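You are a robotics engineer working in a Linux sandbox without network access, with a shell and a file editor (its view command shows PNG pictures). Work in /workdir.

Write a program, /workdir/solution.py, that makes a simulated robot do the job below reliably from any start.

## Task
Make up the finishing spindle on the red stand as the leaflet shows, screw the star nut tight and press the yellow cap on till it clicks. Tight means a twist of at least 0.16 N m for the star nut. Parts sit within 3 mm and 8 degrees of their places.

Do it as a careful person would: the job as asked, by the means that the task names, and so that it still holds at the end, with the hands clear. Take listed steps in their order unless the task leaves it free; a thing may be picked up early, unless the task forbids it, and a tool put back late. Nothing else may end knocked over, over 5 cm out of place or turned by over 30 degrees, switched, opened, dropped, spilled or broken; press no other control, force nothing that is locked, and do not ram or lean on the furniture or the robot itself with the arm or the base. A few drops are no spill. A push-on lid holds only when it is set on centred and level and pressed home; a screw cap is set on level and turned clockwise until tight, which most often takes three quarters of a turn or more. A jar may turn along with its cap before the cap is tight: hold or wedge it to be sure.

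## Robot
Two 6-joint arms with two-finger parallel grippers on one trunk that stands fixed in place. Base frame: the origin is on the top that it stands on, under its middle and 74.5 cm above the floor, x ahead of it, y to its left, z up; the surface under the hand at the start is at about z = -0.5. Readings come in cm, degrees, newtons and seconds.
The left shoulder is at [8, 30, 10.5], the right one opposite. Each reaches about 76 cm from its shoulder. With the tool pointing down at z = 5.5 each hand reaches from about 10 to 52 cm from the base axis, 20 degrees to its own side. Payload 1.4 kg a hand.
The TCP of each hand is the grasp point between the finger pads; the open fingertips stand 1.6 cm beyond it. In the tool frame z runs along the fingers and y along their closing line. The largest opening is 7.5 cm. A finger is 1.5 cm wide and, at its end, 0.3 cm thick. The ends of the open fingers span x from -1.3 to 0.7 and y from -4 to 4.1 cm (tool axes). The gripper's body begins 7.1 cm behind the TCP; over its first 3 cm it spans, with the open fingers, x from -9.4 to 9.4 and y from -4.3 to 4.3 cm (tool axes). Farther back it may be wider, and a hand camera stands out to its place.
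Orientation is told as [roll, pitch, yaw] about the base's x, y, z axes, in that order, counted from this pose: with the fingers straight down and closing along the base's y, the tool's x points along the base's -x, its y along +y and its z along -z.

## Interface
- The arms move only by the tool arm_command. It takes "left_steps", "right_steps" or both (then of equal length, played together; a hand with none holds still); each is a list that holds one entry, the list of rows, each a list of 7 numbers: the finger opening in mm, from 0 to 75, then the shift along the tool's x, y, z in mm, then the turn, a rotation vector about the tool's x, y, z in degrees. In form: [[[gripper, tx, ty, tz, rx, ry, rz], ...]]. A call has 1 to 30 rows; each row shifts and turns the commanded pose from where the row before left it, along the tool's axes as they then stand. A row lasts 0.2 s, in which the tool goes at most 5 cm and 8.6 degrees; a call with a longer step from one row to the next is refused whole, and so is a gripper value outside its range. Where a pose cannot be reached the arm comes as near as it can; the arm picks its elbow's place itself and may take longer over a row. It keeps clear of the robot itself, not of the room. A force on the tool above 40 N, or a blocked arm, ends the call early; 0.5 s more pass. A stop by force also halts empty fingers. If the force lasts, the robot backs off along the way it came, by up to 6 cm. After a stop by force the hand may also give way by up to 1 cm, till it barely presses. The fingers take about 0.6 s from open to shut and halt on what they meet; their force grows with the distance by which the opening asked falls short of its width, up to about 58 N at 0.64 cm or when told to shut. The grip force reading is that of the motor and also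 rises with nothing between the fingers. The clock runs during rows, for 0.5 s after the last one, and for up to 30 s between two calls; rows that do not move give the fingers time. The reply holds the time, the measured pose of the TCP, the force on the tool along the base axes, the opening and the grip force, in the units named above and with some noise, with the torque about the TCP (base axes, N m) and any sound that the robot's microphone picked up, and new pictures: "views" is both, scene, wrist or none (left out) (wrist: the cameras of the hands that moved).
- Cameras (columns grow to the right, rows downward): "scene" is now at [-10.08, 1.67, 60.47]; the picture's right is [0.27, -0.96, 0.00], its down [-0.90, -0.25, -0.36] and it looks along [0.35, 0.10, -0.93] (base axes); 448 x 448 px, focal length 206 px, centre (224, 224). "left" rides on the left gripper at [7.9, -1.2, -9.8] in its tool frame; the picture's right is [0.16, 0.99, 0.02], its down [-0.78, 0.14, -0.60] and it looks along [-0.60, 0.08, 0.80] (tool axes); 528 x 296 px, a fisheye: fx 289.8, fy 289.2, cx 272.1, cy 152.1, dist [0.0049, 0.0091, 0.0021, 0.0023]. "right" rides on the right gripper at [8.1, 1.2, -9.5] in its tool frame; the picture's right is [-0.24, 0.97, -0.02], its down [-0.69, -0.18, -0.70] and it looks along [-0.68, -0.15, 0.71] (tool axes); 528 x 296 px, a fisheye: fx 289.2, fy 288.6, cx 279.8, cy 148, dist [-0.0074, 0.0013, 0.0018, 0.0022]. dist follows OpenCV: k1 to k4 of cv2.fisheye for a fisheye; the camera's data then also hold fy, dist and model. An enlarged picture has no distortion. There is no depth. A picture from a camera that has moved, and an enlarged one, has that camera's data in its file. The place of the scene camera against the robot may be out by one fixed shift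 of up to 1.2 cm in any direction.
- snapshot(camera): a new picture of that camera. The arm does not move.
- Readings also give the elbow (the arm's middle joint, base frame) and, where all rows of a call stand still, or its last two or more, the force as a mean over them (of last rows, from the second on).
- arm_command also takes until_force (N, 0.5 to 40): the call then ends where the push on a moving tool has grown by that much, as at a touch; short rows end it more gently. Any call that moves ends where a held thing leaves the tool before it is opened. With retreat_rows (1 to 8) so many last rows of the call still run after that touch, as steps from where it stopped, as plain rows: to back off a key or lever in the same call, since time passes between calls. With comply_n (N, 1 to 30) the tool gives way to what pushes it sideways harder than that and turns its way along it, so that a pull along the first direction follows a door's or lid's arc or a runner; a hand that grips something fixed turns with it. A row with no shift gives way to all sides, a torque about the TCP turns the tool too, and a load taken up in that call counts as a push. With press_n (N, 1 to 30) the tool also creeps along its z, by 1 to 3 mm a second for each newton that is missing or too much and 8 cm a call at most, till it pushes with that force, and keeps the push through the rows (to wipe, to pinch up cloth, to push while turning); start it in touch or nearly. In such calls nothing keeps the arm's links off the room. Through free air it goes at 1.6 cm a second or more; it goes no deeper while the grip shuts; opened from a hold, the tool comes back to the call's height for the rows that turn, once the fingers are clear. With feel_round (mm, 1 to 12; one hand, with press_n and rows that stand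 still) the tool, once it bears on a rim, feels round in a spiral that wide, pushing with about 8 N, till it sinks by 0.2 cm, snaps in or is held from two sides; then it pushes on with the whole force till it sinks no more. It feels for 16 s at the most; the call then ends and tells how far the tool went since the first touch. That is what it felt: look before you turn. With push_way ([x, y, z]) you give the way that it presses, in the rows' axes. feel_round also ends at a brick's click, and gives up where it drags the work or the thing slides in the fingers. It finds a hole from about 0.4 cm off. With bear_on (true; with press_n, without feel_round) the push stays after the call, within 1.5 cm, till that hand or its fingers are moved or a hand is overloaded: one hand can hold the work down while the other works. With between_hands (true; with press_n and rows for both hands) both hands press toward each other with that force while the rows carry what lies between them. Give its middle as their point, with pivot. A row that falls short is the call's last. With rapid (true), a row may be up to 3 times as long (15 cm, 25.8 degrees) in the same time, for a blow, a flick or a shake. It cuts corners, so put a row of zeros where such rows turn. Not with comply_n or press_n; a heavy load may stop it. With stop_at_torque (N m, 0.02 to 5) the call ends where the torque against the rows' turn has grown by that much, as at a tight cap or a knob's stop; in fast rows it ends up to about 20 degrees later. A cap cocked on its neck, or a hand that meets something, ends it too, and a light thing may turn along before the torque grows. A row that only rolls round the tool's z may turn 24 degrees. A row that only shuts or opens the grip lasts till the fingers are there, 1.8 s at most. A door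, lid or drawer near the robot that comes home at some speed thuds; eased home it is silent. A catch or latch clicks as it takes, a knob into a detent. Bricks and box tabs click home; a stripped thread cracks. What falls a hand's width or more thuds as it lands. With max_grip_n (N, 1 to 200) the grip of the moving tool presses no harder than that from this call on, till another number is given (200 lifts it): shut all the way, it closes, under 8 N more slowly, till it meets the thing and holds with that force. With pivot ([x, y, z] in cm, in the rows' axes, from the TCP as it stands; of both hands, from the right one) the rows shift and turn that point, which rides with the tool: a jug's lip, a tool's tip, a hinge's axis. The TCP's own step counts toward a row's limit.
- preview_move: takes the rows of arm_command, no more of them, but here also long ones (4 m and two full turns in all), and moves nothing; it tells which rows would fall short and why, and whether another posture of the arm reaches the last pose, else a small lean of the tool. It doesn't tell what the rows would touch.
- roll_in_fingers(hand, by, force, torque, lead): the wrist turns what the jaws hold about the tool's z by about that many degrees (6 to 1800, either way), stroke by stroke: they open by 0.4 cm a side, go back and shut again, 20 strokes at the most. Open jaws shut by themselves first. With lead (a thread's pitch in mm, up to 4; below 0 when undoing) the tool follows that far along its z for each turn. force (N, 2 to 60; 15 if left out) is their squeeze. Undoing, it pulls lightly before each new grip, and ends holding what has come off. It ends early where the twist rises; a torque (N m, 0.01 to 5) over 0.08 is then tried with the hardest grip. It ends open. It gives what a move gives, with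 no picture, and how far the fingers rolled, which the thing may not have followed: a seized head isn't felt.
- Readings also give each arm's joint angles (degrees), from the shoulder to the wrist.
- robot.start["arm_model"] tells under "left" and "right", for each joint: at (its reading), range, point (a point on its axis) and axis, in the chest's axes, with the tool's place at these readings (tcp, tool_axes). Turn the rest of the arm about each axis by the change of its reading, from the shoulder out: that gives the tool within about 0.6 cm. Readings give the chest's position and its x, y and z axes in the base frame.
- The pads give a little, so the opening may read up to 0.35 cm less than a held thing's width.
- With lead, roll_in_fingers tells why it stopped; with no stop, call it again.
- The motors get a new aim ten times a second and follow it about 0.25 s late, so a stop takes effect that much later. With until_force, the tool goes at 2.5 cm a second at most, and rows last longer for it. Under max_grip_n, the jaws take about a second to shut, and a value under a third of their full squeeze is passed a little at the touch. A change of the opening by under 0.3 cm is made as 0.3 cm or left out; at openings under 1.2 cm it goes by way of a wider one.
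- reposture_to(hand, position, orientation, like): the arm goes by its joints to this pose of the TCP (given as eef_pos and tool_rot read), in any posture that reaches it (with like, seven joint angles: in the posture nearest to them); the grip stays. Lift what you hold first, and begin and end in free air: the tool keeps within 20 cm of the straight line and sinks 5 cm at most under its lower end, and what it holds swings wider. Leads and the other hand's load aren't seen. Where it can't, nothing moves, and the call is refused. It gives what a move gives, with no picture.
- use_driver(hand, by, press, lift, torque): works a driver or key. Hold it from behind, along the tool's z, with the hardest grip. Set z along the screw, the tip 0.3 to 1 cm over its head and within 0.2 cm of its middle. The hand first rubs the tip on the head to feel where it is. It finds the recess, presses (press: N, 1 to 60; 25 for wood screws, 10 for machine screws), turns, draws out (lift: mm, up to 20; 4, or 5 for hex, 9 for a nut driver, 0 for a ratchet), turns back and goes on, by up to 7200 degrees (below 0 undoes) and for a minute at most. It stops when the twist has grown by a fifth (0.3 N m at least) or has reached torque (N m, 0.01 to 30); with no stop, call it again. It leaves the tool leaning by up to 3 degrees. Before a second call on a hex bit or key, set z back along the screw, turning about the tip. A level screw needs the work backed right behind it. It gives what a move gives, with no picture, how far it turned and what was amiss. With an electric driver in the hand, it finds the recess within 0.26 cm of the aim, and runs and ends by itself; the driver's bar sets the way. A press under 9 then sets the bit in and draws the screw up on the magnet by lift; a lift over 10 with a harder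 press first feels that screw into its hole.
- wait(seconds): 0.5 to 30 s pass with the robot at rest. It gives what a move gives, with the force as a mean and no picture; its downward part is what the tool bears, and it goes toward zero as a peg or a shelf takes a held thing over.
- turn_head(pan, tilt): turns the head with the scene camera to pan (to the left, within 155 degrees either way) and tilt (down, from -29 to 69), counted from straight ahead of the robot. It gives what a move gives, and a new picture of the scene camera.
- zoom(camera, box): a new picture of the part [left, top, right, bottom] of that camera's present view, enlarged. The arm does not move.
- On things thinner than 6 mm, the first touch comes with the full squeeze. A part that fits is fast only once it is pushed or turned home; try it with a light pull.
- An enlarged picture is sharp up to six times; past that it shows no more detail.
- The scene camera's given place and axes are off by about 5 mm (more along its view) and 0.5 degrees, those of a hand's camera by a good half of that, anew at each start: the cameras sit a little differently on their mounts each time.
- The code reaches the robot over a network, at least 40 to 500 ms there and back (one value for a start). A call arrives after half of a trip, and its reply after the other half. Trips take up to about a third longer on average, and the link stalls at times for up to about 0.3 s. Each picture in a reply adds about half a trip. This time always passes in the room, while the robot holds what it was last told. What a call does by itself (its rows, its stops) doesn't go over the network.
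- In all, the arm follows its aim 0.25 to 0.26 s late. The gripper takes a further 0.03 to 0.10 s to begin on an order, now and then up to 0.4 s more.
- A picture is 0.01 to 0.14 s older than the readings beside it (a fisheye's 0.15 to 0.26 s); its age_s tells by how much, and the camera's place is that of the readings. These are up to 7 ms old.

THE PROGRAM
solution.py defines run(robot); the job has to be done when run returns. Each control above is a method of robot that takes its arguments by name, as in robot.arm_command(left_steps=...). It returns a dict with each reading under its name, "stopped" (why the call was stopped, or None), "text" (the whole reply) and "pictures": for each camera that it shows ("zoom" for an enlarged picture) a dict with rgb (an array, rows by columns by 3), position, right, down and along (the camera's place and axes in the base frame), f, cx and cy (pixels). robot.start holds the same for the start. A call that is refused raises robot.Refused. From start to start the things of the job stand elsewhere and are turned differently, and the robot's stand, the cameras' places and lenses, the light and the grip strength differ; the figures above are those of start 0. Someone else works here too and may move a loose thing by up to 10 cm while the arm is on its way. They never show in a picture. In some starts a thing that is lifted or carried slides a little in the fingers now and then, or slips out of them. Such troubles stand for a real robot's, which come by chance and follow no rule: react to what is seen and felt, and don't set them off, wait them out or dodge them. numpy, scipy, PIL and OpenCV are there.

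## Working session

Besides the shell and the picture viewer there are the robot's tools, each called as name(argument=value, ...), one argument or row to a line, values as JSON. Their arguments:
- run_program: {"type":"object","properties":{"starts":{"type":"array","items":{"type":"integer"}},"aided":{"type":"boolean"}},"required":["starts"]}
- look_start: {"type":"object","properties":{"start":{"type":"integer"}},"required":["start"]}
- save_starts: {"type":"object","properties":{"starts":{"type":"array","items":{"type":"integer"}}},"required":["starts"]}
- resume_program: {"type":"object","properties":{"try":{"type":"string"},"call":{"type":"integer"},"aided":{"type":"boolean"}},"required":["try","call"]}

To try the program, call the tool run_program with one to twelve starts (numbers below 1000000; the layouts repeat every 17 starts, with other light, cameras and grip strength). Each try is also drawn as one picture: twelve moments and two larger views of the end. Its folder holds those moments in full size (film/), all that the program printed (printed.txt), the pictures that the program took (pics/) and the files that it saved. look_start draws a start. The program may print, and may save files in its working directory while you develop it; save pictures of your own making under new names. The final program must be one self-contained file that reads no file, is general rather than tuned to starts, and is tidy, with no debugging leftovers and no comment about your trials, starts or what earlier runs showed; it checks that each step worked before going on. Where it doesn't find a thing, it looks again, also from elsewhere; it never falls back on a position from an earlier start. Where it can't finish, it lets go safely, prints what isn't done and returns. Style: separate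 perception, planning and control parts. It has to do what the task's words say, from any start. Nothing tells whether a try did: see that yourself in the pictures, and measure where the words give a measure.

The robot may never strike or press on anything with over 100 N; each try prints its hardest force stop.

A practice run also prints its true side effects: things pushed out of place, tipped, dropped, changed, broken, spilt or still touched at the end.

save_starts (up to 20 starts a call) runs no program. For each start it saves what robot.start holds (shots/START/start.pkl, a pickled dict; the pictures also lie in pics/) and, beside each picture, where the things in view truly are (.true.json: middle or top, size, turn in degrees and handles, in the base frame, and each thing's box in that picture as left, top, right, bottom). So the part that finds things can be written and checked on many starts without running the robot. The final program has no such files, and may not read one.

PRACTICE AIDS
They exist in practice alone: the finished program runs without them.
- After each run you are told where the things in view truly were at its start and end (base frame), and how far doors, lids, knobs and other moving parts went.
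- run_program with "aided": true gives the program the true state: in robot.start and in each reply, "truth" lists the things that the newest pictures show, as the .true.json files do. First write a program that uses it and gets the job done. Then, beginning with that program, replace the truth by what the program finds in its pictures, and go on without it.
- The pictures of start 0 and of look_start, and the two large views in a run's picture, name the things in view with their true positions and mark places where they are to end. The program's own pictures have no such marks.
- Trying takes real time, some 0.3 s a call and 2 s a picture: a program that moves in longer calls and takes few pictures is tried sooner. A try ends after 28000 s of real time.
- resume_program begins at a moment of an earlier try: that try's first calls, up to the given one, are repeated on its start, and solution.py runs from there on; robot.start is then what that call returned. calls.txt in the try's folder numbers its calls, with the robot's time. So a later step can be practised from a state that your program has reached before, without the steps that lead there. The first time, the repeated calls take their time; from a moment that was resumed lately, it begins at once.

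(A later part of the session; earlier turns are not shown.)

run_program(
  starts=[523,524,525,526,527,528,529,530,531,532,533,534],
)

```text
start 523: the program ran to its end; ended at 1417 s after 740 calls; force stops 0; side effects: none; picture: runs/053_start523/film.png
truly, at the start (base frame, cm): spindle flange middle [7.0, 11.5, 0.1], turned 122.0 degrees; scouring drum middle [29.6, -29.6, 1.5], turned -107.0 degrees; short spacer middle [24.2, -5.5, 0.4], turned -162.0 degrees; bristle wheel middle [32.7, 29.1, 1.5], turned -31.0 degrees; long spacer middle [28.5, -3.2, 0.8], turned 60.0 degrees; calico mop middle [5.3, -50.3, 1.5], turned 114.0 degrees; spindle flange middle [26.7, -53.9, 0.1], turned 46.0 degrees; star nut middle [25.4, 7.8, 0.7], turned 49.0 degrees; thread cap middle [7.3, -8.5, 0.7], turned -131.0 degrees; spindle leaflet middle [50.3, -21.7, 12.9], turned -93.0 degrees; sandal footbed middle [23.6, 58.4, 2.4], turned -15.0 degrees; burnishing wax tin middle [53.4, -64.1, 2.8], turned -115.0 degrees; jute platform middle [26.5, 68.8, 1.5], turned -15.0 degrees; parts board middle [27.6, 68.4, 1.3], turned -105.0 degrees; valet box leaflet middle [81.3, -15.5, 12.9], turned 77.0 degrees
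truly, at the end (base frame, cm): spindle flange middle [19.8, -16.6, 18.4], turned 41.0 degrees; scouring drum middle [19.9, -16.6, 5.3], turned 29.0 degrees; bristle wheel middle [19.8, -16.6, 10.3], turned -91.0 degrees; long spacer middle [19.8, -16.6, 13.2], turned 42.0 degrees; calico mop middle [19.9, -16.6, 16.2], turned -151.0 degrees; star nut middle [19.8, -16.6, 19.9], turned -120.0 degrees; thread cap middle [19.8, -16.6, 22.1], turned -135.0 degrees; spindle leaflet middle [50.3, -21.7, 12.9], turned -93.0 degrees; sandal footbed middle [23.6, 58.4, 2.4], turned -15.0 degrees

start 524: the program ran to its end; ended at 2065 s after 1295 calls; force stops 0; side effects: none; picture: runs/053_start524/film.png
truly, at the start (base frame, cm): spindle flange middle [21.7, 9.5, 0.2], turned -131.0 degrees; scouring drum middle [19.3, -24.8, 1.6], turned -97.0 degrees; short spacer middle [15.1, -4.5, 0.5], turned -149.0 degrees; bristle wheel middle [35.0, 40.1, 1.6], turned -24.0 degrees; long spacer middle [38.9, 4.4, 0.9], turned 116.0 degrees; calico mop middle [26.3, -57.1, 1.6], turned -132.0 degrees; spindle flange middle [35.8, -25.2, 0.2], turned 112.0 degrees; star nut middle [34.6, 24.1, 0.8], turned 128.0 degrees; thread cap middle [12.5, -14.6, 0.8], turned 131.0 degrees; spindle leaflet middle [54.3, -5.2, 13.0], turned -101.0 degrees; burnishing wax tin middle [63.5, -55.0, 3.1], turned -149.0 degrees; sandal footbed middle [36.6, 65.6, 2.8], turned -1.0 degrees
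truly, at the end (base frame, cm): spindle flange middle [25.0, -11.0, 17.6], turned -135.0 degrees; scouring drum middle [25.1, -11.0, 5.1], turned -91.0 degrees; bristle wheel middle [25.1, -11.0, 9.9], turned -91.0 degrees; long spacer middle [25.1, -11.0, 12.7], turned 85.0 degrees; calico mop middle [25.1, -11.0, 15.5], turned -31.0 degrees; star nut middle [25.1, -11.0, 19.0], turned -49.0 degrees; sandal footbed middle [36.6, 65.6, 2.8], turned -1.0 degrees

start 525: the program ran to its end; ended at 1148 s after 663 calls; force stops 0; side effects: none; picture: runs/053_start525/film.png
truly, at the start (base frame, cm): spindle flange middle [32.9, -20.4, -0.4], turned -158.0 degrees; scouring drum middle [18.7, -28.4, 1.1], turned -153.0 degrees; short spacer middle [44.2, -39.9, -0.1], turned 153.0 degrees; bristle wheel middle [25.2, 30.8, 1.1], turned -58.0 degrees; long spacer middle [1.5, 15.8, 0.3], turned -165.0 degrees; calico mop middle [27.5, -52.0, 1.1], turned 90.0 degrees; spindle flange middle [29.2, -13.2, -0.4], turned -9.0 degrees; star nut middle [33.0, 51.9, 0.2], turned -150.0 degrees; thread cap middle [34.2, 22.0, 0.2], turned -20.0 degrees; spindle leaflet middle [51.3, 7.0, 13.3], turned -88.0 degrees; burnishing wax tin middle [66.4, -43.3, 2.1], turned 133.0 degrees
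truly, at the end (base frame, cm): scouring drum middle [25.4, -2.4, 4.8], turned -86.0 degrees; bristle wheel middle [25.5, -2.4, 10.0], turned -146.0 degrees; calico mop middle [25.4, -2.4, 15.9], turned -145.0 degrees; spindle flange middle [25.4, -2.4, 18.2], turned -54.0 degrees; star nut middle [25.4, -2.4, 19.7], turned 38.0 degrees; thread cap middle [25.4, -2.4, 21.9], turned -63.0 degrees; spindle leaflet middle [51.3, 7.0, 13.3], turned -88.0 degrees

start 526: the program ran to its end; ended at 1220 s after 661 calls; force stops 0; side effects: none; picture: runs/053_start526/film.png
truly, at the start (base frame, cm): spindle flange middle [39.6, 0.8, -0.6], turned 58.0 degrees; scouring drum middle [26.2, -45.8, 0.8], turned -46.0 degrees; short spacer middle [37.7, -18.4, -0.3], turned -103.0 degrees; bristle wheel middle [33.5, 29.6, 0.8], turned 63.0 degrees; long spacer middle [18.1, -43.0, 0.0], turned 107.0 degrees; calico mop middle [21.1, -64.8, 0.8], turned -82.0 degrees; spindle flange middle [28.6, -5.8, -0.6], turned -130.0 degrees; star nut middle [45.1, 5.5, -0.1], turned 101.0 degrees; thread cap middle [20.7, 2.9, -0.1], turned -178.0 degrees; spindle leaflet middle [58.9, -20.4, 12.0], turned -83.0 degrees; sandal footbed middle [40.0, 51.8, 1.8], turned 21.0 degrees; jute platform middle [36.2, 62.0, 0.9], turned 21.0 degrees; parts board middle [37.3, 62.4, 0.7], turned -69.0 degrees
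truly, at the end (base frame, cm): spindle flange middle [27.6, -19.5, 2.2], turned 61.0 degrees; scouring drum middle [27.6, -19.6, 4.3], turned 32.0 degrees; bristle wheel middle [27.6, -19.5, 9.1], turned 31.0 degrees; calico mop middle [27.6, -19.5, 14.7], turned -28.0 degrees; spindle flange middle [27.6, -19.5, 16.8], turned -81.0 degrees; star nut middle [27.6, -19.5, 18.2], turned -180.0 degrees; thread cap middle [27.6, -19.5, 20.3], turned 136.0 degrees; sandal footbed middle [40.0, 51.8, 1.8], turned 21.0 degrees; spindle leaflet middle [58.9, -20.4, 12.0], turned -83.0 degrees; jute platform middle [36.2, 62.0, 0.9], turned 21.0 degrees

start 527: the program ran to its end; ended at 734 s after 413 calls; force stops 0; side effects: none; picture: runs/053_start527/film.png
truly, at the start (base frame, cm): spindle flange middle [44.7, 37.1, -0.1], turned 48.0 degrees; scouring drum middle [-1.9, 17.0, 1.3], turned 95.0 degrees; short spacer middle [8.1, 14.9, 0.2], turned -50.0 degrees; bristle wheel middle [69.5, 25.7, 1.3], turned -54.0 degrees; long spacer middle [29.1, 31.2, 0.6], turned 152.0 degrees; calico mop middle [-12.7, -1.2, 1.3], turned -101.0 degrees; spindle flange middle [41.5, 2.8, -0.1], turned -140.0 degrees; star nut middle [32.1, 2.6, 0.5], turned -118.0 degrees; thread cap middle [21.7, 3.6, 0.5], turned -61.0 degrees; spindle leaflet middle [40.5, -13.8, 13.4], turned -170.0 degrees; valet box leaflet middle [37.9, -49.1, 13.4], turned 16.0 degrees
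truly, at the end (base frame, cm): spindle flange middle [30.8, 14.0, 2.7], turned 70.0 degrees; scouring drum middle [30.8, 14.0, 4.9], turned -114.0 degrees; bristle wheel middle [30.8, 14.0, 9.8], turned -55.0 degrees; long spacer middle [30.8, 14.1, 12.6], turned 114.0 degrees; calico mop middle [30.8, 14.1, 15.5], turned -54.0 degrees; spindle flange middle [30.8, 14.1, 17.6], turned -176.0 degrees; star nut middle [32.2, 5.3, 0.5], turned -97.0 degrees; spindle leaflet middle [40.5, -13.8, 13.4], turned -170.0 degrees; valet box leaflet middle [37.9, -49.1, 13.4], turned 16.0 degrees

start 528: the program ran to its end; ended at 1286 s after 675 calls; force stops 0; side effects: none; picture: runs/053_start528/film.png
truly, at the start (base frame, cm): spindle flange middle [47.2, 22.3, 0.1], turned -164.0 degrees; scouring drum middle [19.5, -25.4, 1.6], turned 175.0 degrees; short spacer middle [15.3, 22.3, 0.4], turned 17.0 degrees; bristle wheel middle [25.7, -49.4, 1.6], turned -74.0 degrees; long spacer middle [11.5, -8.4, 0.8], turned 55.0 degrees; calico mop middle [18.9, 37.1, 1.6], turned -89.0 degrees; spindle flange middle [33.1, -21.9, 0.1], turned 42.0 degrees; star nut middle [36.5, 20.0, 0.7], turned 122.0 degrees; thread cap middle [28.6, 11.3, 0.7], turned -34.0 degrees; spindle leaflet middle [57.5, -5.9, 13.0], turned -86.0 degrees; burnishing wax tin middle [59.6, -53.8, 2.7], turned -147.0 degrees; sandal footbed middle [43.0, 70.5, 2.8], turned -6.0 degrees
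truly, at the end (base frame, cm): spindle flange middle [25.5, -4.4, 3.0], turned 153.0 degrees; scouring drum middle [25.6, -4.4, 5.3], turned -156.0 degrees; bristle wheel middle [25.5, -4.4, 10.4], turned 26.0 degrees; calico mop middle [25.5, -4.4, 16.2], turned 145.0 degrees; spindle flange middle [25.5, -4.4, 18.4], turned 79.0 degrees; star nut middle [25.5, -4.4, 19.9], turned 70.0 degrees; thread cap middle [25.5, -4.4, 22.1], turned -55.0 degrees

start 529: the program ran to its end; ended at 1264 s after 701 calls; force stops 0; side effects: none; picture: runs/053_start529/film.png
truly, at the start (base frame, cm): spindle flange middle [26.8, -0.7, 0.0], turned -159.0 degrees; scouring drum middle [15.8, -49.9, 1.5], turned 103.0 degrees; short spacer middle [25.2, -38.6, 0.3], turned -122.0 degrees; bristle wheel middle [36.8, -52.1, 1.5], turned 141.0 degrees; long spacer middle [20.0, 14.1, 0.7], turned -60.0 degrees; calico mop middle [39.0, 19.8, 1.5], turned -144.0 degrees; spindle flange middle [21.3, -9.6, 0.0], turned 117.0 degrees; star nut middle [40.0, -12.3, 0.6], turned 67.0 degrees; thread cap middle [12.3, -1.1, 0.6], turned 93.0 degrees; spindle leaflet middle [57.8, -10.8, 12.0], turned -76.0 degrees; sandal footbed middle [30.7, 55.2, 2.4], turned 5.0 degrees; jute platform middle [29.7, 66.2, 1.5], turned 5.0 degrees; parts board middle [30.9, 66.3, 1.3], turned -85.0 degrees; sole cement tin middle [77.8, 40.7, 4.8], turned 152.0 degrees
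truly, at the end (base frame, cm): scouring drum middle [25.5, -20.5, 5.3], turned -146.0 degrees; bristle wheel middle [25.5, -20.5, 10.4], turned 155.0 degrees; calico mop middle [25.5, -20.5, 16.4], turned 155.0 degrees; spindle flange middle [25.5, -20.5, 18.7], turned 168.0 degrees; star nut middle [25.5, -20.5, 20.1], turned 129.0 degrees; thread cap middle [25.5, -20.5, 22.4], turned 31.0 degrees; sandal footbed middle [30.7, 55.2, 2.4], turned 5.0 degrees; spindle leaflet middle [57.8, -10.8, 12.0], turned -76.0 degrees

start 530: the program ran to its end; ended at 1248 s after 632 calls; force stops 0; side effects: none; picture: runs/053_start530/film.png
truly, at the start (base frame, cm): spindle flange middle [14.4, 11.5, -0.3], turned -82.0 degrees; scouring drum middle [14.7, -7.6, 1.1], turned -62.0 degrees; short spacer middle [37.2, 21.5, -0.1], turned -72.0 degrees; bristle wheel middle [14.1, 54.7, 1.1], turned -75.0 degrees; long spacer middle [25.3, 27.2, 0.3], turned -38.0 degrees; calico mop middle [29.7, -31.8, 1.1], turned -121.0 degrees; spindle flange middle [31.2, -8.8, -0.3], turned -137.0 degrees; star nut middle [32.8, -0.8, 0.2], turned 54.0 degrees; thread cap middle [31.5, 38.3, 0.2], turned 164.0 degrees; spindle leaflet middle [58.4, 19.2, 12.5], turned -93.0 degrees; burnishing wax tin middle [55.2, -39.5, 2.2], turned -132.0 degrees; oddments tray middle [13.5, -62.0, 0.4], turned -129.0 degrees
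truly, at the end (base frame, cm): spindle flange middle [26.5, 11.9, 17.4], turned -115.0 degrees; scouring drum middle [26.6, 11.8, 4.7], turned -37.0 degrees; short spacer middle [26.6, 11.9, 7.1], turned -100.0 degrees; bristle wheel middle [26.6, 11.9, 9.6], turned -157.0 degrees; long spacer middle [26.6, 11.9, 12.4], turned -11.0 degrees; calico mop middle [26.6, 11.8, 15.2], turned -37.0 degrees; star nut middle [26.6, 11.9, 18.8], turned 126.0 degrees; thread cap middle [26.6, 11.9, 21.0], turned 103.0 degrees; spindle leaflet middle [58.4, 19.2, 12.5], turned -93.0 degrees; burnishing wax tin middle [55.2, -39.5, 2.2], turned -132.0 degrees

start 531: the program ran to its end; ended at 1091 s after 629 calls; force stops 0; side effects: none; picture: runs/053_start531/film.png
truly, at the start (base frame, cm): spindle flange middle [38.4, -10.2, 0.3], turned -120.0 degrees; scouring drum middle [36.6, -48.5, 1.8], turned -94.0 degrees; short spacer middle [12.4, -50.5, 0.6], turned 146.0 degrees; bristle wheel middle [27.9, 17.7, 1.8], turned 1.0 degrees; long spacer middle [36.4, -17.9, 1.0], turned 82.0 degrees; calico mop middle [16.8, -62.5, 1.8], turned 35.0 degrees; spindle flange middle [35.8, -34.6, 0.3], turned -179.0 degrees; star nut middle [15.2, 7.6, 0.9], turned -66.0 degrees; thread cap middle [27.2, -1.5, 0.9], turned -46.0 degrees; spindle leaflet middle [56.1, -16.3, 14.2], turned -91.0 degrees; sandal footbed middle [39.2, 56.0, 2.8], turned -2.0 degrees; jute platform middle [39.7, 67.8, 1.9], turned -2.0 degrees; parts board middle [40.9, 67.7, 1.7], turned -92.0 degrees; burnishing wax tin middle [65.2, -63.1, 2.7], turned -122.0 degrees
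truly, at the end (base frame, cm): spindle flange middle [26.0, -20.3, 18.6], turned -80.0 degrees; scouring drum middle [26.1, -20.3, 5.5], turned -32.0 degrees; bristle wheel middle [26.1, -20.2, 10.5], turned -92.0 degrees; calico mop middle [26.0, -20.2, 16.4], turned 89.0 degrees; star nut middle [26.0, -20.2, 20.1], turned -95.0 degrees; thread cap middle [26.0, -20.2, 22.3], turned -50.0 degrees; spindle leaflet middle [56.1, -16.3, 14.2], turned -91.0 degrees; sandal footbed middle [39.2, 56.0, 2.8], turned -2.0 degrees

start 532: the program ran to its end; ended at 1004 s after 614 calls; force stops 0; side effects: none; picture: runs/053_start532/film.png
truly, at the start (base frame, cm): spindle flange middle [29.4, 16.0, -0.3], turned -117.0 degrees; scouring drum middle [16.6, -18.2, 1.1], turned 147.0 degrees; short spacer middle [38.3, 3.2, 0.0], turned 30.0 degrees; bristle wheel middle [38.9, -48.4, 1.1], turned -119.0 degrees; long spacer middle [30.5, -27.1, 0.4], turned -43.0 degrees; calico mop middle [29.1, 32.1, 1.1], turned -6.0 degrees; spindle flange middle [9.8, -9.1, -0.3], turned 32.0 degrees; star nut middle [41.6, -21.3, 0.3], turned 107.0 degrees; thread cap middle [8.2, 9.8, 0.3], turned -66.0 degrees; spindle leaflet middle [58.4, 0.0, 11.6], turned -94.0 degrees; sandal footbed middle [30.8, 65.5, 2.4], turned 4.0 degrees; sole cement tin middle [76.2, 54.4, 4.5], turned 73.0 degrees
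truly, at the end (base frame, cm): spindle flange middle [26.8, -11.6, 2.5], turned -153.0 degrees; scouring drum middle [26.8, -11.7, 4.6], turned 154.0 degrees; short spacer middle [26.8, -11.7, 7.0], turned 7.0 degrees; bristle wheel middle [26.7, -11.6, 9.5], turned -25.0 degrees; calico mop middle [26.7, -11.6, 15.0], turned -86.0 degrees; spindle flange middle [26.8, -11.6, 17.2], turned -42.0 degrees; star nut middle [26.7, -11.6, 18.5], turned -37.0 degrees; thread cap middle [26.7, -11.6, 20.7], turned -116.0 degrees

start 533: the program ran to its end; ended at 243 s after 172 calls; force stops 0; side effects: none; picture: runs/053_start533/film.png
truly, at the start (base frame, cm): spindle flange middle [21.7, -0.1, -0.4], turned 127.0 degrees; scouring drum middle [11.0, 15.1, 1.1], turned -63.0 degrees; short spacer middle [32.7, 30.9, -0.1], turned -92.0 degrees; bristle wheel middle [43.6, -54.9, 1.1], turned 56.0 degrees; long spacer middle [30.1, 12.2, 0.3], turned 30.0 degrees; calico mop middle [48.4, -33.1, 1.1], turned 177.0 degrees; spindle flange middle [37.7, -13.8, -0.4], turned 129.0 degrees; star nut middle [29.7, 21.7, 0.2], turned 102.0 degrees; thread cap middle [42.6, -19.9, 0.2], turned -67.0 degrees; spindle leaflet middle [56.1, -4.6, 11.5], turned -91.0 degrees; sandal footbed middle [21.0, 62.7, 2.0], turned -16.0 degrees; burnishing wax tin middle [68.2, -61.1, 2.0], turned -153.0 degrees; sole cement tin middle [79.3, 48.4, 4.6], turned 80.0 degrees
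truly, at the end (base frame, cm): spindle flange middle [21.7, -0.1, -0.4], turned 127.0 degrees; scouring drum middle [24.6, -11.6, 4.9], turned -86.0 degrees; short spacer middle [32.7, 30.9, -0.1], turned -92.0 degrees; bristle wheel middle [43.6, -54.9, 1.1], turned 56.0 degrees; long spacer middle [30.1, 12.2, 0.3], turned 30.0 degrees; calico mop middle [48.4, -33.1, 1.1], turned 177.0 degrees; star nut middle [29.7, 21.7, 0.2], turned 102.0 degrees; thread cap middle [42.6, -19.9, 0.2], turned -67.0 degrees; sandal footbed middle [21.0, 62.7, 2.0], turned -16.0 degrees

start 534: the program ran to its end; ended at 1033 s after 688 calls; force stops 0; side effects: none; picture: runs/053_start534/film.png
truly, at the start (base frame, cm): spindle flange middle [28.4, 22.8, -0.6], turned 51.0 degrees; scouring drum middle [8.3, -13.9, 0.9], turned -34.0 degrees; short spacer middle [26.1, -2.9, -0.3], turned 73.0 degrees; bristle wheel middle [33.4, 54.1, 0.9], turned 117.0 degrees; long spacer middle [31.0, 37.4, 0.1], turned 122.0 degrees; calico mop middle [32.4, -14.4, 0.9], turned 32.0 degrees; spindle flange middle [36.5, 0.7, -0.6], turned 21.0 degrees; star nut middle [16.9, 2.7, 0.0], turned -111.0 degrees; thread cap middle [23.1, 34.7, 0.0], turned 27.0 degrees; spindle leaflet middle [59.7, 15.8, 12.2], turned -106.0 degrees; burnishing wax tin middle [65.7, -46.8, 2.1], turned -134.0 degrees
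truly, at the end (base frame, cm): spindle flange middle [28.4, 22.8, -0.6], turned 51.0 degrees; scouring drum middle [28.4, 10.9, 4.5], turned 25.0 degrees; short spacer middle [28.4, 10.9, 7.0], turned 77.0 degrees; bristle wheel middle [13.4, 15.4, -2.4], turned 59.0 degrees; long spacer middle [31.0, 37.4, 0.1], turned 122.0 degrees; calico mop middle [32.4, -14.4, 0.9], turned 32.0 degrees; spindle flange middle [28.4, 11.0, 2.3], turned 49.0 degrees; star nut middle [6.4, -6.0, 0.0], turned 78.0 degrees; thread cap middle [23.1, 34.7, 0.0], turned 27.0 degrees; spindle leaflet middle [59.7, 15.8, 12.2], turned -106.0 degrees
```

```bash
cd /workdir && ls && ls dev && wc -l dev/*.py | tail -50
```

```text
__pycache__
bias.py
dev
dev_bak_046
ls.py
ls.sh
mont.py
pics
rel.py
runs
shots
sl
solution.py
stall.py
start0
a_geometry.py
b_fitting.py
base0.py
build.sh
c_shapes.py
d_arm.py
d_body.py
d_body2.py
d_body3.py
d_body4.py
d_body5.py
d_body6.py
d_body7.py
d_cal.py
d_cov.py
d_dims.py
d_dims2.py
d_err.py
d_finger.py
d_hand.py
d_job.py
d_lay.py
d_m.py
d_n1.py
d_n2.py
d_p1.py
d_p2.py
d_p3.py
d_p4.py
d_p5.py
d_p6.py
d_p7.py
d_r.py
d_s1.py
d_s2.py
d_s3.py
d_sights.py
d_stand.py
d_t1.py
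d_t10.py
d_t11.py
d_t12.py
d_t13.py
d_t14.py
d_t15.py
d_t2.py
d_t3.py
d_t4.py
d_t5.py
d_t6.py
d_t7.py
d_t8.py
d_t9.py
d_tip.py
d_util.py
e_world.py
ed.py
f_sight.py
f_survey.py
final_v1.txt
final_v2.txt
g_planning.py
h_control.py
i_job.py
j_job.py
kin0.py
s1.pkl
tipobs.pkl
x1.py
x10.py
x11.py
x12.py
x2.py
x3.py
x4.py
x5.py
x6.py
x7.py
x8.py
x9.py
x_arm.py
x_base.py
z_dev.py
     6 dev/d_p6.py
    13 dev/d_p7.py
    17 dev/d_r.py
    17 dev/d_s1.py
    25 dev/d_s2.py
    25 dev/d_s3.py
    16 dev/d_sights.py
    40 dev/d_stand.py
    13 dev/d_t1.py
    20 dev/d_t10.py
     9 dev/d_t11.py
    11 dev/d_t12.py
    15 dev/d_t13.py
     7 dev/d_t14.py
     6 dev/d_t15.py
     9 dev/d_t2.py
    11 dev/d_t3.py
    18 dev/d_t4.py
    11 dev/d_t5.py
    10 dev/d_t6.py
    12 dev/d_t7.py
     7 dev/d_t8.py
    21 dev/d_t9.py
    34 dev/d_tip.py
    33 dev/d_util.py
   148 dev/e_world.py
     8 dev/ed.py
    39 dev/f_sight.py
   192 dev/f_survey.py
   335 dev/g_planning.py
   229 dev/h_control.py
   359 dev/i_job.py
   273 dev/j_job.py
    17 dev/kin0.py
    17 dev/x1.py
    14 dev/x10.py
    31 dev/x11.py
     5 dev/x12.py
    18 dev/x2.py
    18 dev/x3.py
    20 dev/x4.py
    13 dev/x5.py
    17 dev/x6.py
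    16 dev/x7.py
    40 dev/x8.py
    17 dev/x9.py
   140 dev/x_arm.py
    42 dev/x_base.py
    81 dev/z_dev.py
  3670 total
```

```bash
cd /workdir && python ls.py runs/053_* | head -40; for s in 524 527 533 534; do echo "== $s"; tail -25 runs/053_start$s/log.txt | cut -c1-220; tail -8 runs/053_start$s/printed.txt | cut -c1-220; done
```

```text
#523 |fla125 R14 p9 h0.3 |sco204 R17 mvR0 set_down L5 h0.1 |sho328 L5 h0.1 |bri405 L4 h0.4 |lon476 L3 h0.3 |cal537 R8 h0.1 |fla608 p2 R3 h0.0 |sta666 R2 (407 thud stopped) [SLIP] hNone L3 h1.4 T0.08 T0.66 h0.3 |thr1309 R6 h0.9 (733 snap) h0.7 DONE
#524 toppled toppled mvL6 set_down |fla158 p1 L6 [the flange is not where it was seen.] hNone R8 h0.4 |sco242 L3 h0.1 |sho306 L3 h0.2 |bri368 L3 h0.4 |lon450 L3 h0.4 |cal499 R1 h0.2 |fla553 hand2 R0 h0.1 |sta608 L1 h1.1 T0.05 T0.75 h0.1 |thr1139 hand2 toppled toppled toppled toppled toppled toppled toppled hand6 [the thread cap is nowhere to be seen.] hNone toppled hand2 toppled toppled toppled toppled toppled toppled toppled hand6 [the thread cap is nowhere to be seen.] hNone toppled hand2 toppled toppled toppled toppled toppled toppled toppled hand6 [the thread cap is nowhere to be seen.] hNone toppled hand2 toppled toppled toppled toppled toppled hand6 [the thread cap is nowhere to be seen.] hNone toppled hand2 toppled toppled toppled toppled toppled toppled toppled hand6 [the thread cap is nowhere to be seen.] hNone toppled hand2 toppled toppled toppled toppled toppled hand6 [the thread cap is nowhere to be seen.] hNone [The spindle is not made up: the thread cap could not be put on; still to be fitted: thread cap.]
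#525 mvR6 |fla102 R6 h0.4 |sco170 p4 L8 h0.2 |sho243 R3 h0.3 |bri300 L4 h0.4 |lon367 p2 R17 mvR6 h0.3 |cal426 R1 h0.3 |fla486 R3 h0.1 |sta537 L0 h1.4 T0.05 T0.75 h0.2 |thr1069 L1 h0.8 (656 snap) h0.7 DONE
#526 |fla118 R9 [the flange is not where it was seen.] hNone R10 h0.4 |sco215 R9 h-0.0 |sho280 L11 h0.2 |bri359 L8 h0.3 |lon432 R5 h0.2 |cal486 R3 h0.1 |fla542 hand2 R6 h-0.0 |sta616 R0 [SLIP] hNone R0 h1.1 T0.04 T0.75 h0.2 |thr1136 R1 h0.7 (654 snap) h0.6 DONE
#527 mvL8 set_down |fla138 L8 h0.5 |sco208 p3 L15 h0.2 |sho292 L3 h-0.1 |bri357 L6 [SLIP] hNone L4 h0.4 |lon475 L3 h0.2 |cal531 L5 h0.2 |fla618 L1 h-0.0 |sta678 L7 [SLIP] hNone NONE [the star nut is out of reach.] hNone NONE [the star nut is out of reach.] hNone NONE [the star nut is out of reach.] hNone NONE [the star nut is out of reach.] hNone NONE [the star nut is out of reach.] hNone [The spindle is not made up: the star nut could not be put on; still to be fitted: star nut,thread cap.]
#528 mvL1 set_down |fla163 L5 h0.3 |sco240 L3 h0.1 |sho325 p2 R12 h0.4 |bri403 R2 h0.4 |lon478 L3 h0.3 |cal550 R1 h0.2 |fla626 R0 h0.1 |sta686 L0 h1.2 T0.08 T0.59 h0.0 |thr1186 L1 h1.2 (668 snap) h1.0 DONE
#529 |fla115 R16 h0.2 |sco184 R18 h0.0 |sho248 R13 p3 h0.0 |bri313 R10 h0.4 |lon378 R4 h0.2 |cal434 R7 h0.1 |fla495 p1 R12 h0.0 |sta552 R5 [SLIP] hNone toppled NONE mvL2 set_down R2 h1.4 T0.06 T0.55 h0.2 |thr1182 R5 h0.7 (694 snap) h0.5 DONE
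#530 |fla127 R6 h0.5 |sco202 R5 h0.1 |sho285 L4 h0.1 |bri351 L7 h0.3 |lon431 R3 p2 h0.1 |cal514 R2 h0.2 |fla577 L3 h0.1 |sta641 R1 h1.0 T0.09 T0.71 h0.2 |thr1154 L1 h1.0 (625 snap) h0.8 DONE
#531 mvR0 set_down |fla154 R15 h0.3 |sco214 R16 h0.0 |sho280 R10 h0.0 |bri341 R15 h0.3 |lon406 R4 h0.1 |cal458 R11 h0.1 |fla515 R3 h-0.0 |sta561 R2 h1.2 T0.08 T0.68 h0.3 |thr1009 R4 h0.8 (622 snap) h0.6 DONE
#532 |fla98 L5 h0.3 |sco160 L3 h0.0 |sho229 L3 h0.1 |bri283 R4 h0.3 |lon343 R3 h0.2 |cal389 L1 h0.1 |fla448 R1 h0.0 |sta496 R1 h1.0 T0.09 T0.73 h0.1 |thr917 R1 h0.7 (607 snap) h0.5 DONE
#533 |fla103 R9 h0.4 |sco163 R9 h0.1 |sho233 NONE [the short spacer is out of reach.] hNone NONE [the short spacer is out of reach.] hNone NONE [the short spacer is out of reach.] hNone NONE [the short spacer is out of reach.] hNone NONE [the short spacer is out of reach.] hNone NONE [the short spacer is out of reach.] hNone [The spindle is not made up: the short spacer could not be put on; still to be fitted: short spacer,bristle wh]
#534 |fla120 R7 h0.2 |sco190 L7 h0.0 |sho271 R3 h0.0 |bri336 L4 (239 thud stopped) [SLIP] hNone hand8 [the bristle wheel is nowhere to be seen.] hNone hand8 [the bristle wheel is nowhere to be seen.] hNone hand8 [the bristle wheel is nowhere to be seen.] hNone hand8 [the bristle wheel is nowhere to be seen.] hNone hand8 [the bristle wheel is nowhere to be seen.] hNone [The spindle is not made up: the bristle wheel could not be put on; still to be fitted: bristle wheel,long spa]
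== 524
NOTE toppled
    sight 357 #1268 off [ 0.29  0.05 -0.  ] lean [-0.04 -0.03] yaw -0.0 (-0.0) sup 0.44
    sight 358 #1268 off [-0.23 -0.    0.56] lean [-18.95   1.92] yaw 0.3 (4.5) sup 0.47
    sight 359 #1268 off [ 0.13 -0.01 -0.  ] lean [0. 0.] yaw 17.4 (-150.6) sup 0.43
    sight 360 #1268 off [ 0.13 -0.    0.  ] lean [-0.04 -0.02] yaw -0.0 (-0.0) sup 0.42
   close_up thread cap [21.36 17.55 -0.03] yaw 0 like 0.44 PROPPED [ 0. -0.  1.]
NOTE toppled
   hand scan [ 39.75 -15.3   -0.03]
  r swing #1274 t2024 [ 30.   -24.95  19.12] miss [-0.02 -0.4  -0.04] g 7.5 lag [ 0.62  0.64 -1.04  1.03 -1.1  -0.49] ++-+-- F [-4.8, -2.3, -6.7] M [-0.07, -0.16, -0.08]
  r swing #1277 t2029 [ 32.09 -33.94  35.48] miss [0.1  0.65 0.2 ] g 7.5 lag [-0.43 -0.57  1.14 -1.78  1.16  0.73] --+-++ F [1.9, 1.3, 5.7] M [0.01, 0.16, 0.1]
   hand scan [ 39.75 -15.3   -0.03]
  l swing #1279 t2033 [32.15 34.58 35.37] miss [ 0.16 -0.01  0.09] g 7.48 lag [-0.25 -0.46  0.72  0.94 -0.6  -0.66] --0++- F [1.6, 4.8, 5.1] M [0.04, -0.08, -0.15]
   hand scan [14.   46.   -0.03]
  l swing #1282 t2039 [12.17 46.4  13.24] miss [ 0.42 -0.28  0.01] g 7.48 lag [ 0.53  0.68  0.83  0.99 -0.93  0.79] ++++-+ F [2.6, -1.8, 3.1] M [0.06, -0.11, 0.12]
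  l swing #1285 t2046 [31.9  35.04 35.11] miss [-0.09  0.46 -0.17] g 7.48 lag [-0.45 -0.7  -0.92 -1.49  0.63 -0.97] ----+- F [-0.3, 3.6, -4.4] M [0.08, 0.16, 0.04]
   hand scan [14.   46.   -0.03]
   hand scan [ 14.   -46.    -0.03]
  r swing #1289 t2054 [ 16.27 -45.27  13.07] miss [ 0.01  0.06 -0.15] g 7.5 lag [-0.45  0.46  0.88  1.13 -1.02  0.77] -+++-+ F [1.1, -0.3, 2.9] M [-0.18, 0.1, 0.04]
  r swing #1293 t2063 [ 32.04 -34.55  35.27] miss [ 0.05  0.03 -0.01] g 7.5 lag [ 0.43 -0.41 -1.37 -1.35  1.   -0.45] +---+- F [0.0, -3.3, -3.5] M [0.13, 0.15, 0.11]
   hand scan [ 14.   -46.    -0.03]
PRINT Setback: the thread cap is nowhere to be seen.
    sight 361 on spindle [0.31 0.18 0.58] lean [-1.6   1.52] sup 0.20 like -0.35
   on_spindle thread cap None
CHECKPOINT 1295
PRINT The spindle is not made up: the thread cap could not be put on; still to be fitted: thread cap.
== 527
PRINT Setback: the star nut is out of reach.
    sight 156 on spindle [-0.34 -0.05 -0.54] lean [ 0.97 -0.33] sup 0.12 like -0.02
   on_spindle star nut None
    sight 157 #410 off [0. 0. 0.] lean [0.01 0.  ] yaw 23.7 (-6.3) sup 0.74
    sight 158 #410 off [ 1.59  0.25 -2.37] lean [ 0.05 -0.02] yaw 23.7 (4.9) sup 0.74
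    sight 159 #410 off [-0.62  1.8   0.  ] lean [-0.01 -0.  ] yaw -68.8 (123.2) sup 0.23
    sight 160 #410 off [0.44 0.07 0.01] lean [-0.04 -0.01] yaw 53.6 (23.6) sup 0.50
   close_up star nut [31.81  6.15 -0.21] yaw 24 like 0.74
   best_pick True
   best_pick False
PRINT Setback: the star nut is out of reach.
    sight 161 on spindle [-0.38 -0.05 -0.5 ] lean [-0.43  2.28] sup 0.11 like -0.05
   on_spindle star nut None
    sight 162 #412 off [-0. -0.  0.] lean [0.01 0.  ] yaw 23.7 (-6.3) sup 0.75
    sight 163 #412 off [ 1.56  0.24 -2.33] lean [0.06 0.12] yaw 23.6 (4.8) sup 0.74
    sight 164 #412 off [-0.63  1.83  0.  ] lean [-0.  0.] yaw -67.7 (124.3) sup 0.21
    sight 165 #412 off [0.43 0.07 0.01] lean [-0.04 -0.  ] yaw 53.6 (23.6) sup 0.50
   close_up star nut [31.8   6.15 -0.21] yaw 24 like 0.75
   best_pick True
   best_pick False
PRINT Setback: the star nut is out of reach.
    sight 166 on spindle [-0.53  0.52 -0.43] lean [1.6  1.68] sup 0.11 like -0.06
   on_spindle star nut None
CHECKPOINT 413
PRINT The spindle is not made up: the star nut could not be put on; still to be fitted: star nut, thread cap.
== 533
   best_pick True
   best_pick False
PRINT Setback: the short spacer is out of reach.
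    sight 80 on spindle [-0.44 -0.48 -0.28] lean [-0.9  3.1] sup 0.31 like -0.00
   on_spindle short spacer None
    sight 81 #169 off [0. 0. 0.] lean [-0.11 -0.09] yaw 0.0 (0.0) sup 0.91
    sight 82 #169 off [ 1.64  1.21 -2.35] lean [-0.62 -0.5 ] yaw -0.2 (1.3) sup 0.91
    sight 83 #169 off [0.33 0.25 0.01] lean [0.17 0.16] yaw 36.7 (-131.3) sup 0.48
   close_up short spacer [32.81 31.06 -0.42] yaw 0 like 0.91
   best_pick True
   best_pick False
PRINT Setback: the short spacer is out of reach.
    sight 84 on spindle [-0.26 -0.56 -0.57] lean [-0.34  2.92] sup 0.32 like 0.00
   on_spindle short spacer None
    sight 85 #171 off [-0. -0.  0.] lean [-0.11 -0.08] yaw 0.0 (0.0) sup 0.91
    sight 86 #171 off [ 1.64  1.21 -2.34] lean [-0.62 -0.48] yaw -0.2 (1.3) sup 0.92
    sight 87 #171 off [0.33 0.25 0.01] lean [0.17 0.16] yaw 36.7 (-131.3) sup 0.48
   close_up short spacer [32.8  31.06 -0.42] yaw 0 like 0.91
   best_pick True
   best_pick False
PRINT Setback: the short spacer is out of reach.
    sight 88 on spindle [-0.28 -0.5  -0.53] lean [-1.47 -1.81] sup 0.30 like -0.00
   on_spindle short spacer None
CHECKPOINT 172
PRINT The spindle is not made up: the short spacer could not be put on; still to be fitted: short spacer, bristle wheel, long spacer, calico mop, flange, star nut, thread cap.
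== 534
    sight 98 #613 off [ 0.29  0.18 -0.02] lean [ 0.23 -0.12] yaw -0.7 (-0.7) sup 0.27
    sight 99 #613 off [ 1.5  -1.67 -1.72] lean [4.12 4.05] yaw -17.3 (4.6) sup 0.31
   close_up bristle wheel [ 63.19 -45.5   -0.47] yaw 60 like 0.18
  l swing #625 t934 [26.16 12.55 35.25] miss [-0.06 -0.48 -0.03] g 7.5 lag [-0.02  0.14 -0.94  1.48  0.37 -0.15] -+-++-
  r swing #627 t939 [ 25.97 -13.04  35.62] miss [-0.25 -0.01  0.34] g 7.5 lag [ 0.45 -0.29 -1.06 -1.35 -0.05 -0.82] +-----
  l swing #646 t962 [24.54 48.81 35.12] miss [-0.13  0.14 -0.16] g 7.5 lag [ 0.19 -0.61  0.51  1.06 -0.61 -0.17] +-0+-+
  r swing #648 t969 [ 24.77 -48.92  35.02] miss [ 0.1  -0.25 -0.26] g 7.5 lag [-0.5   0.27  0.78 -0.95  0.06  0.78] -++-++
   hand scan [42.19 15.26 -0.46]
  l swing #668 t991 [29.77 20.6  18.91] miss [-0.    0.28  0.2 ] g 7.5 lag [-0.41  1.02 -1.34  1.41  0.75  0.21] -+-++-
  l swing #671 t996 [31.79 34.55 35.53] miss [-0.2  -0.04  0.25] g 7.5 lag [ 0.08 -0.26  0.76 -1.48  0.55 -0.3 ] +-+-++
   hand scan [42.19 15.26 -0.46]
  r swing #673 t1000 [ 32.12 -34.55  35.36] miss [0.12 0.04 0.08] g 7.5 lag [ 0.15 -0.55 -0.83  0.79 -0.34 -0.86] +--+--
   hand scan [14.   46.   -0.46]
  l swing #676 t1007 [12.15 47.21 12.7 ] miss [ 0.04 -0.19 -0.09] g 7.5 lag [ 0.29  0.71  0.81  1.18 -0.9   0.83] ++++-+
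  l swing #679 t1014 [32.12 34.84 35.26] miss [ 0.12  0.26 -0.02] g 7.5 lag [-0.86 -0.77 -0.99 -1.62  0.35 -0.9 ] ----+-
   hand scan [14.   46.   -0.46]
   hand scan [ 14.   -46.    -0.46]
  r swing #683 t1022 [ 15.73 -44.62  12.82] miss [-0.17 -0.02  0.03] g 7.5 lag [-0.51  0.51  0.83  0.75 -0.92  0.97] -+++-+
  r swing #686 t1030 [ 32.   -34.52  34.68] miss [ 0.    0.06 -0.59] g 7.5 lag [ 0.75 -0.36 -1.77 -0.93  1.17 -1.12] +---+-
   hand scan [ 14.   -46.    -0.46]
PRINT Setback: the bristle wheel is nowhere to be seen.
    sight 100 on spindle [ 0.11 -0.15  6.23] lean [-1.56  2.27] sup 0.05 like -0.14
   on_spindle bristle wheel None
CHECKPOINT 688
PRINT The spindle is not made up: the bristle wheel could not be put on; still to be fitted: bristle wheel, long spacer, calico mop, flange, star nut, thread cap.
```

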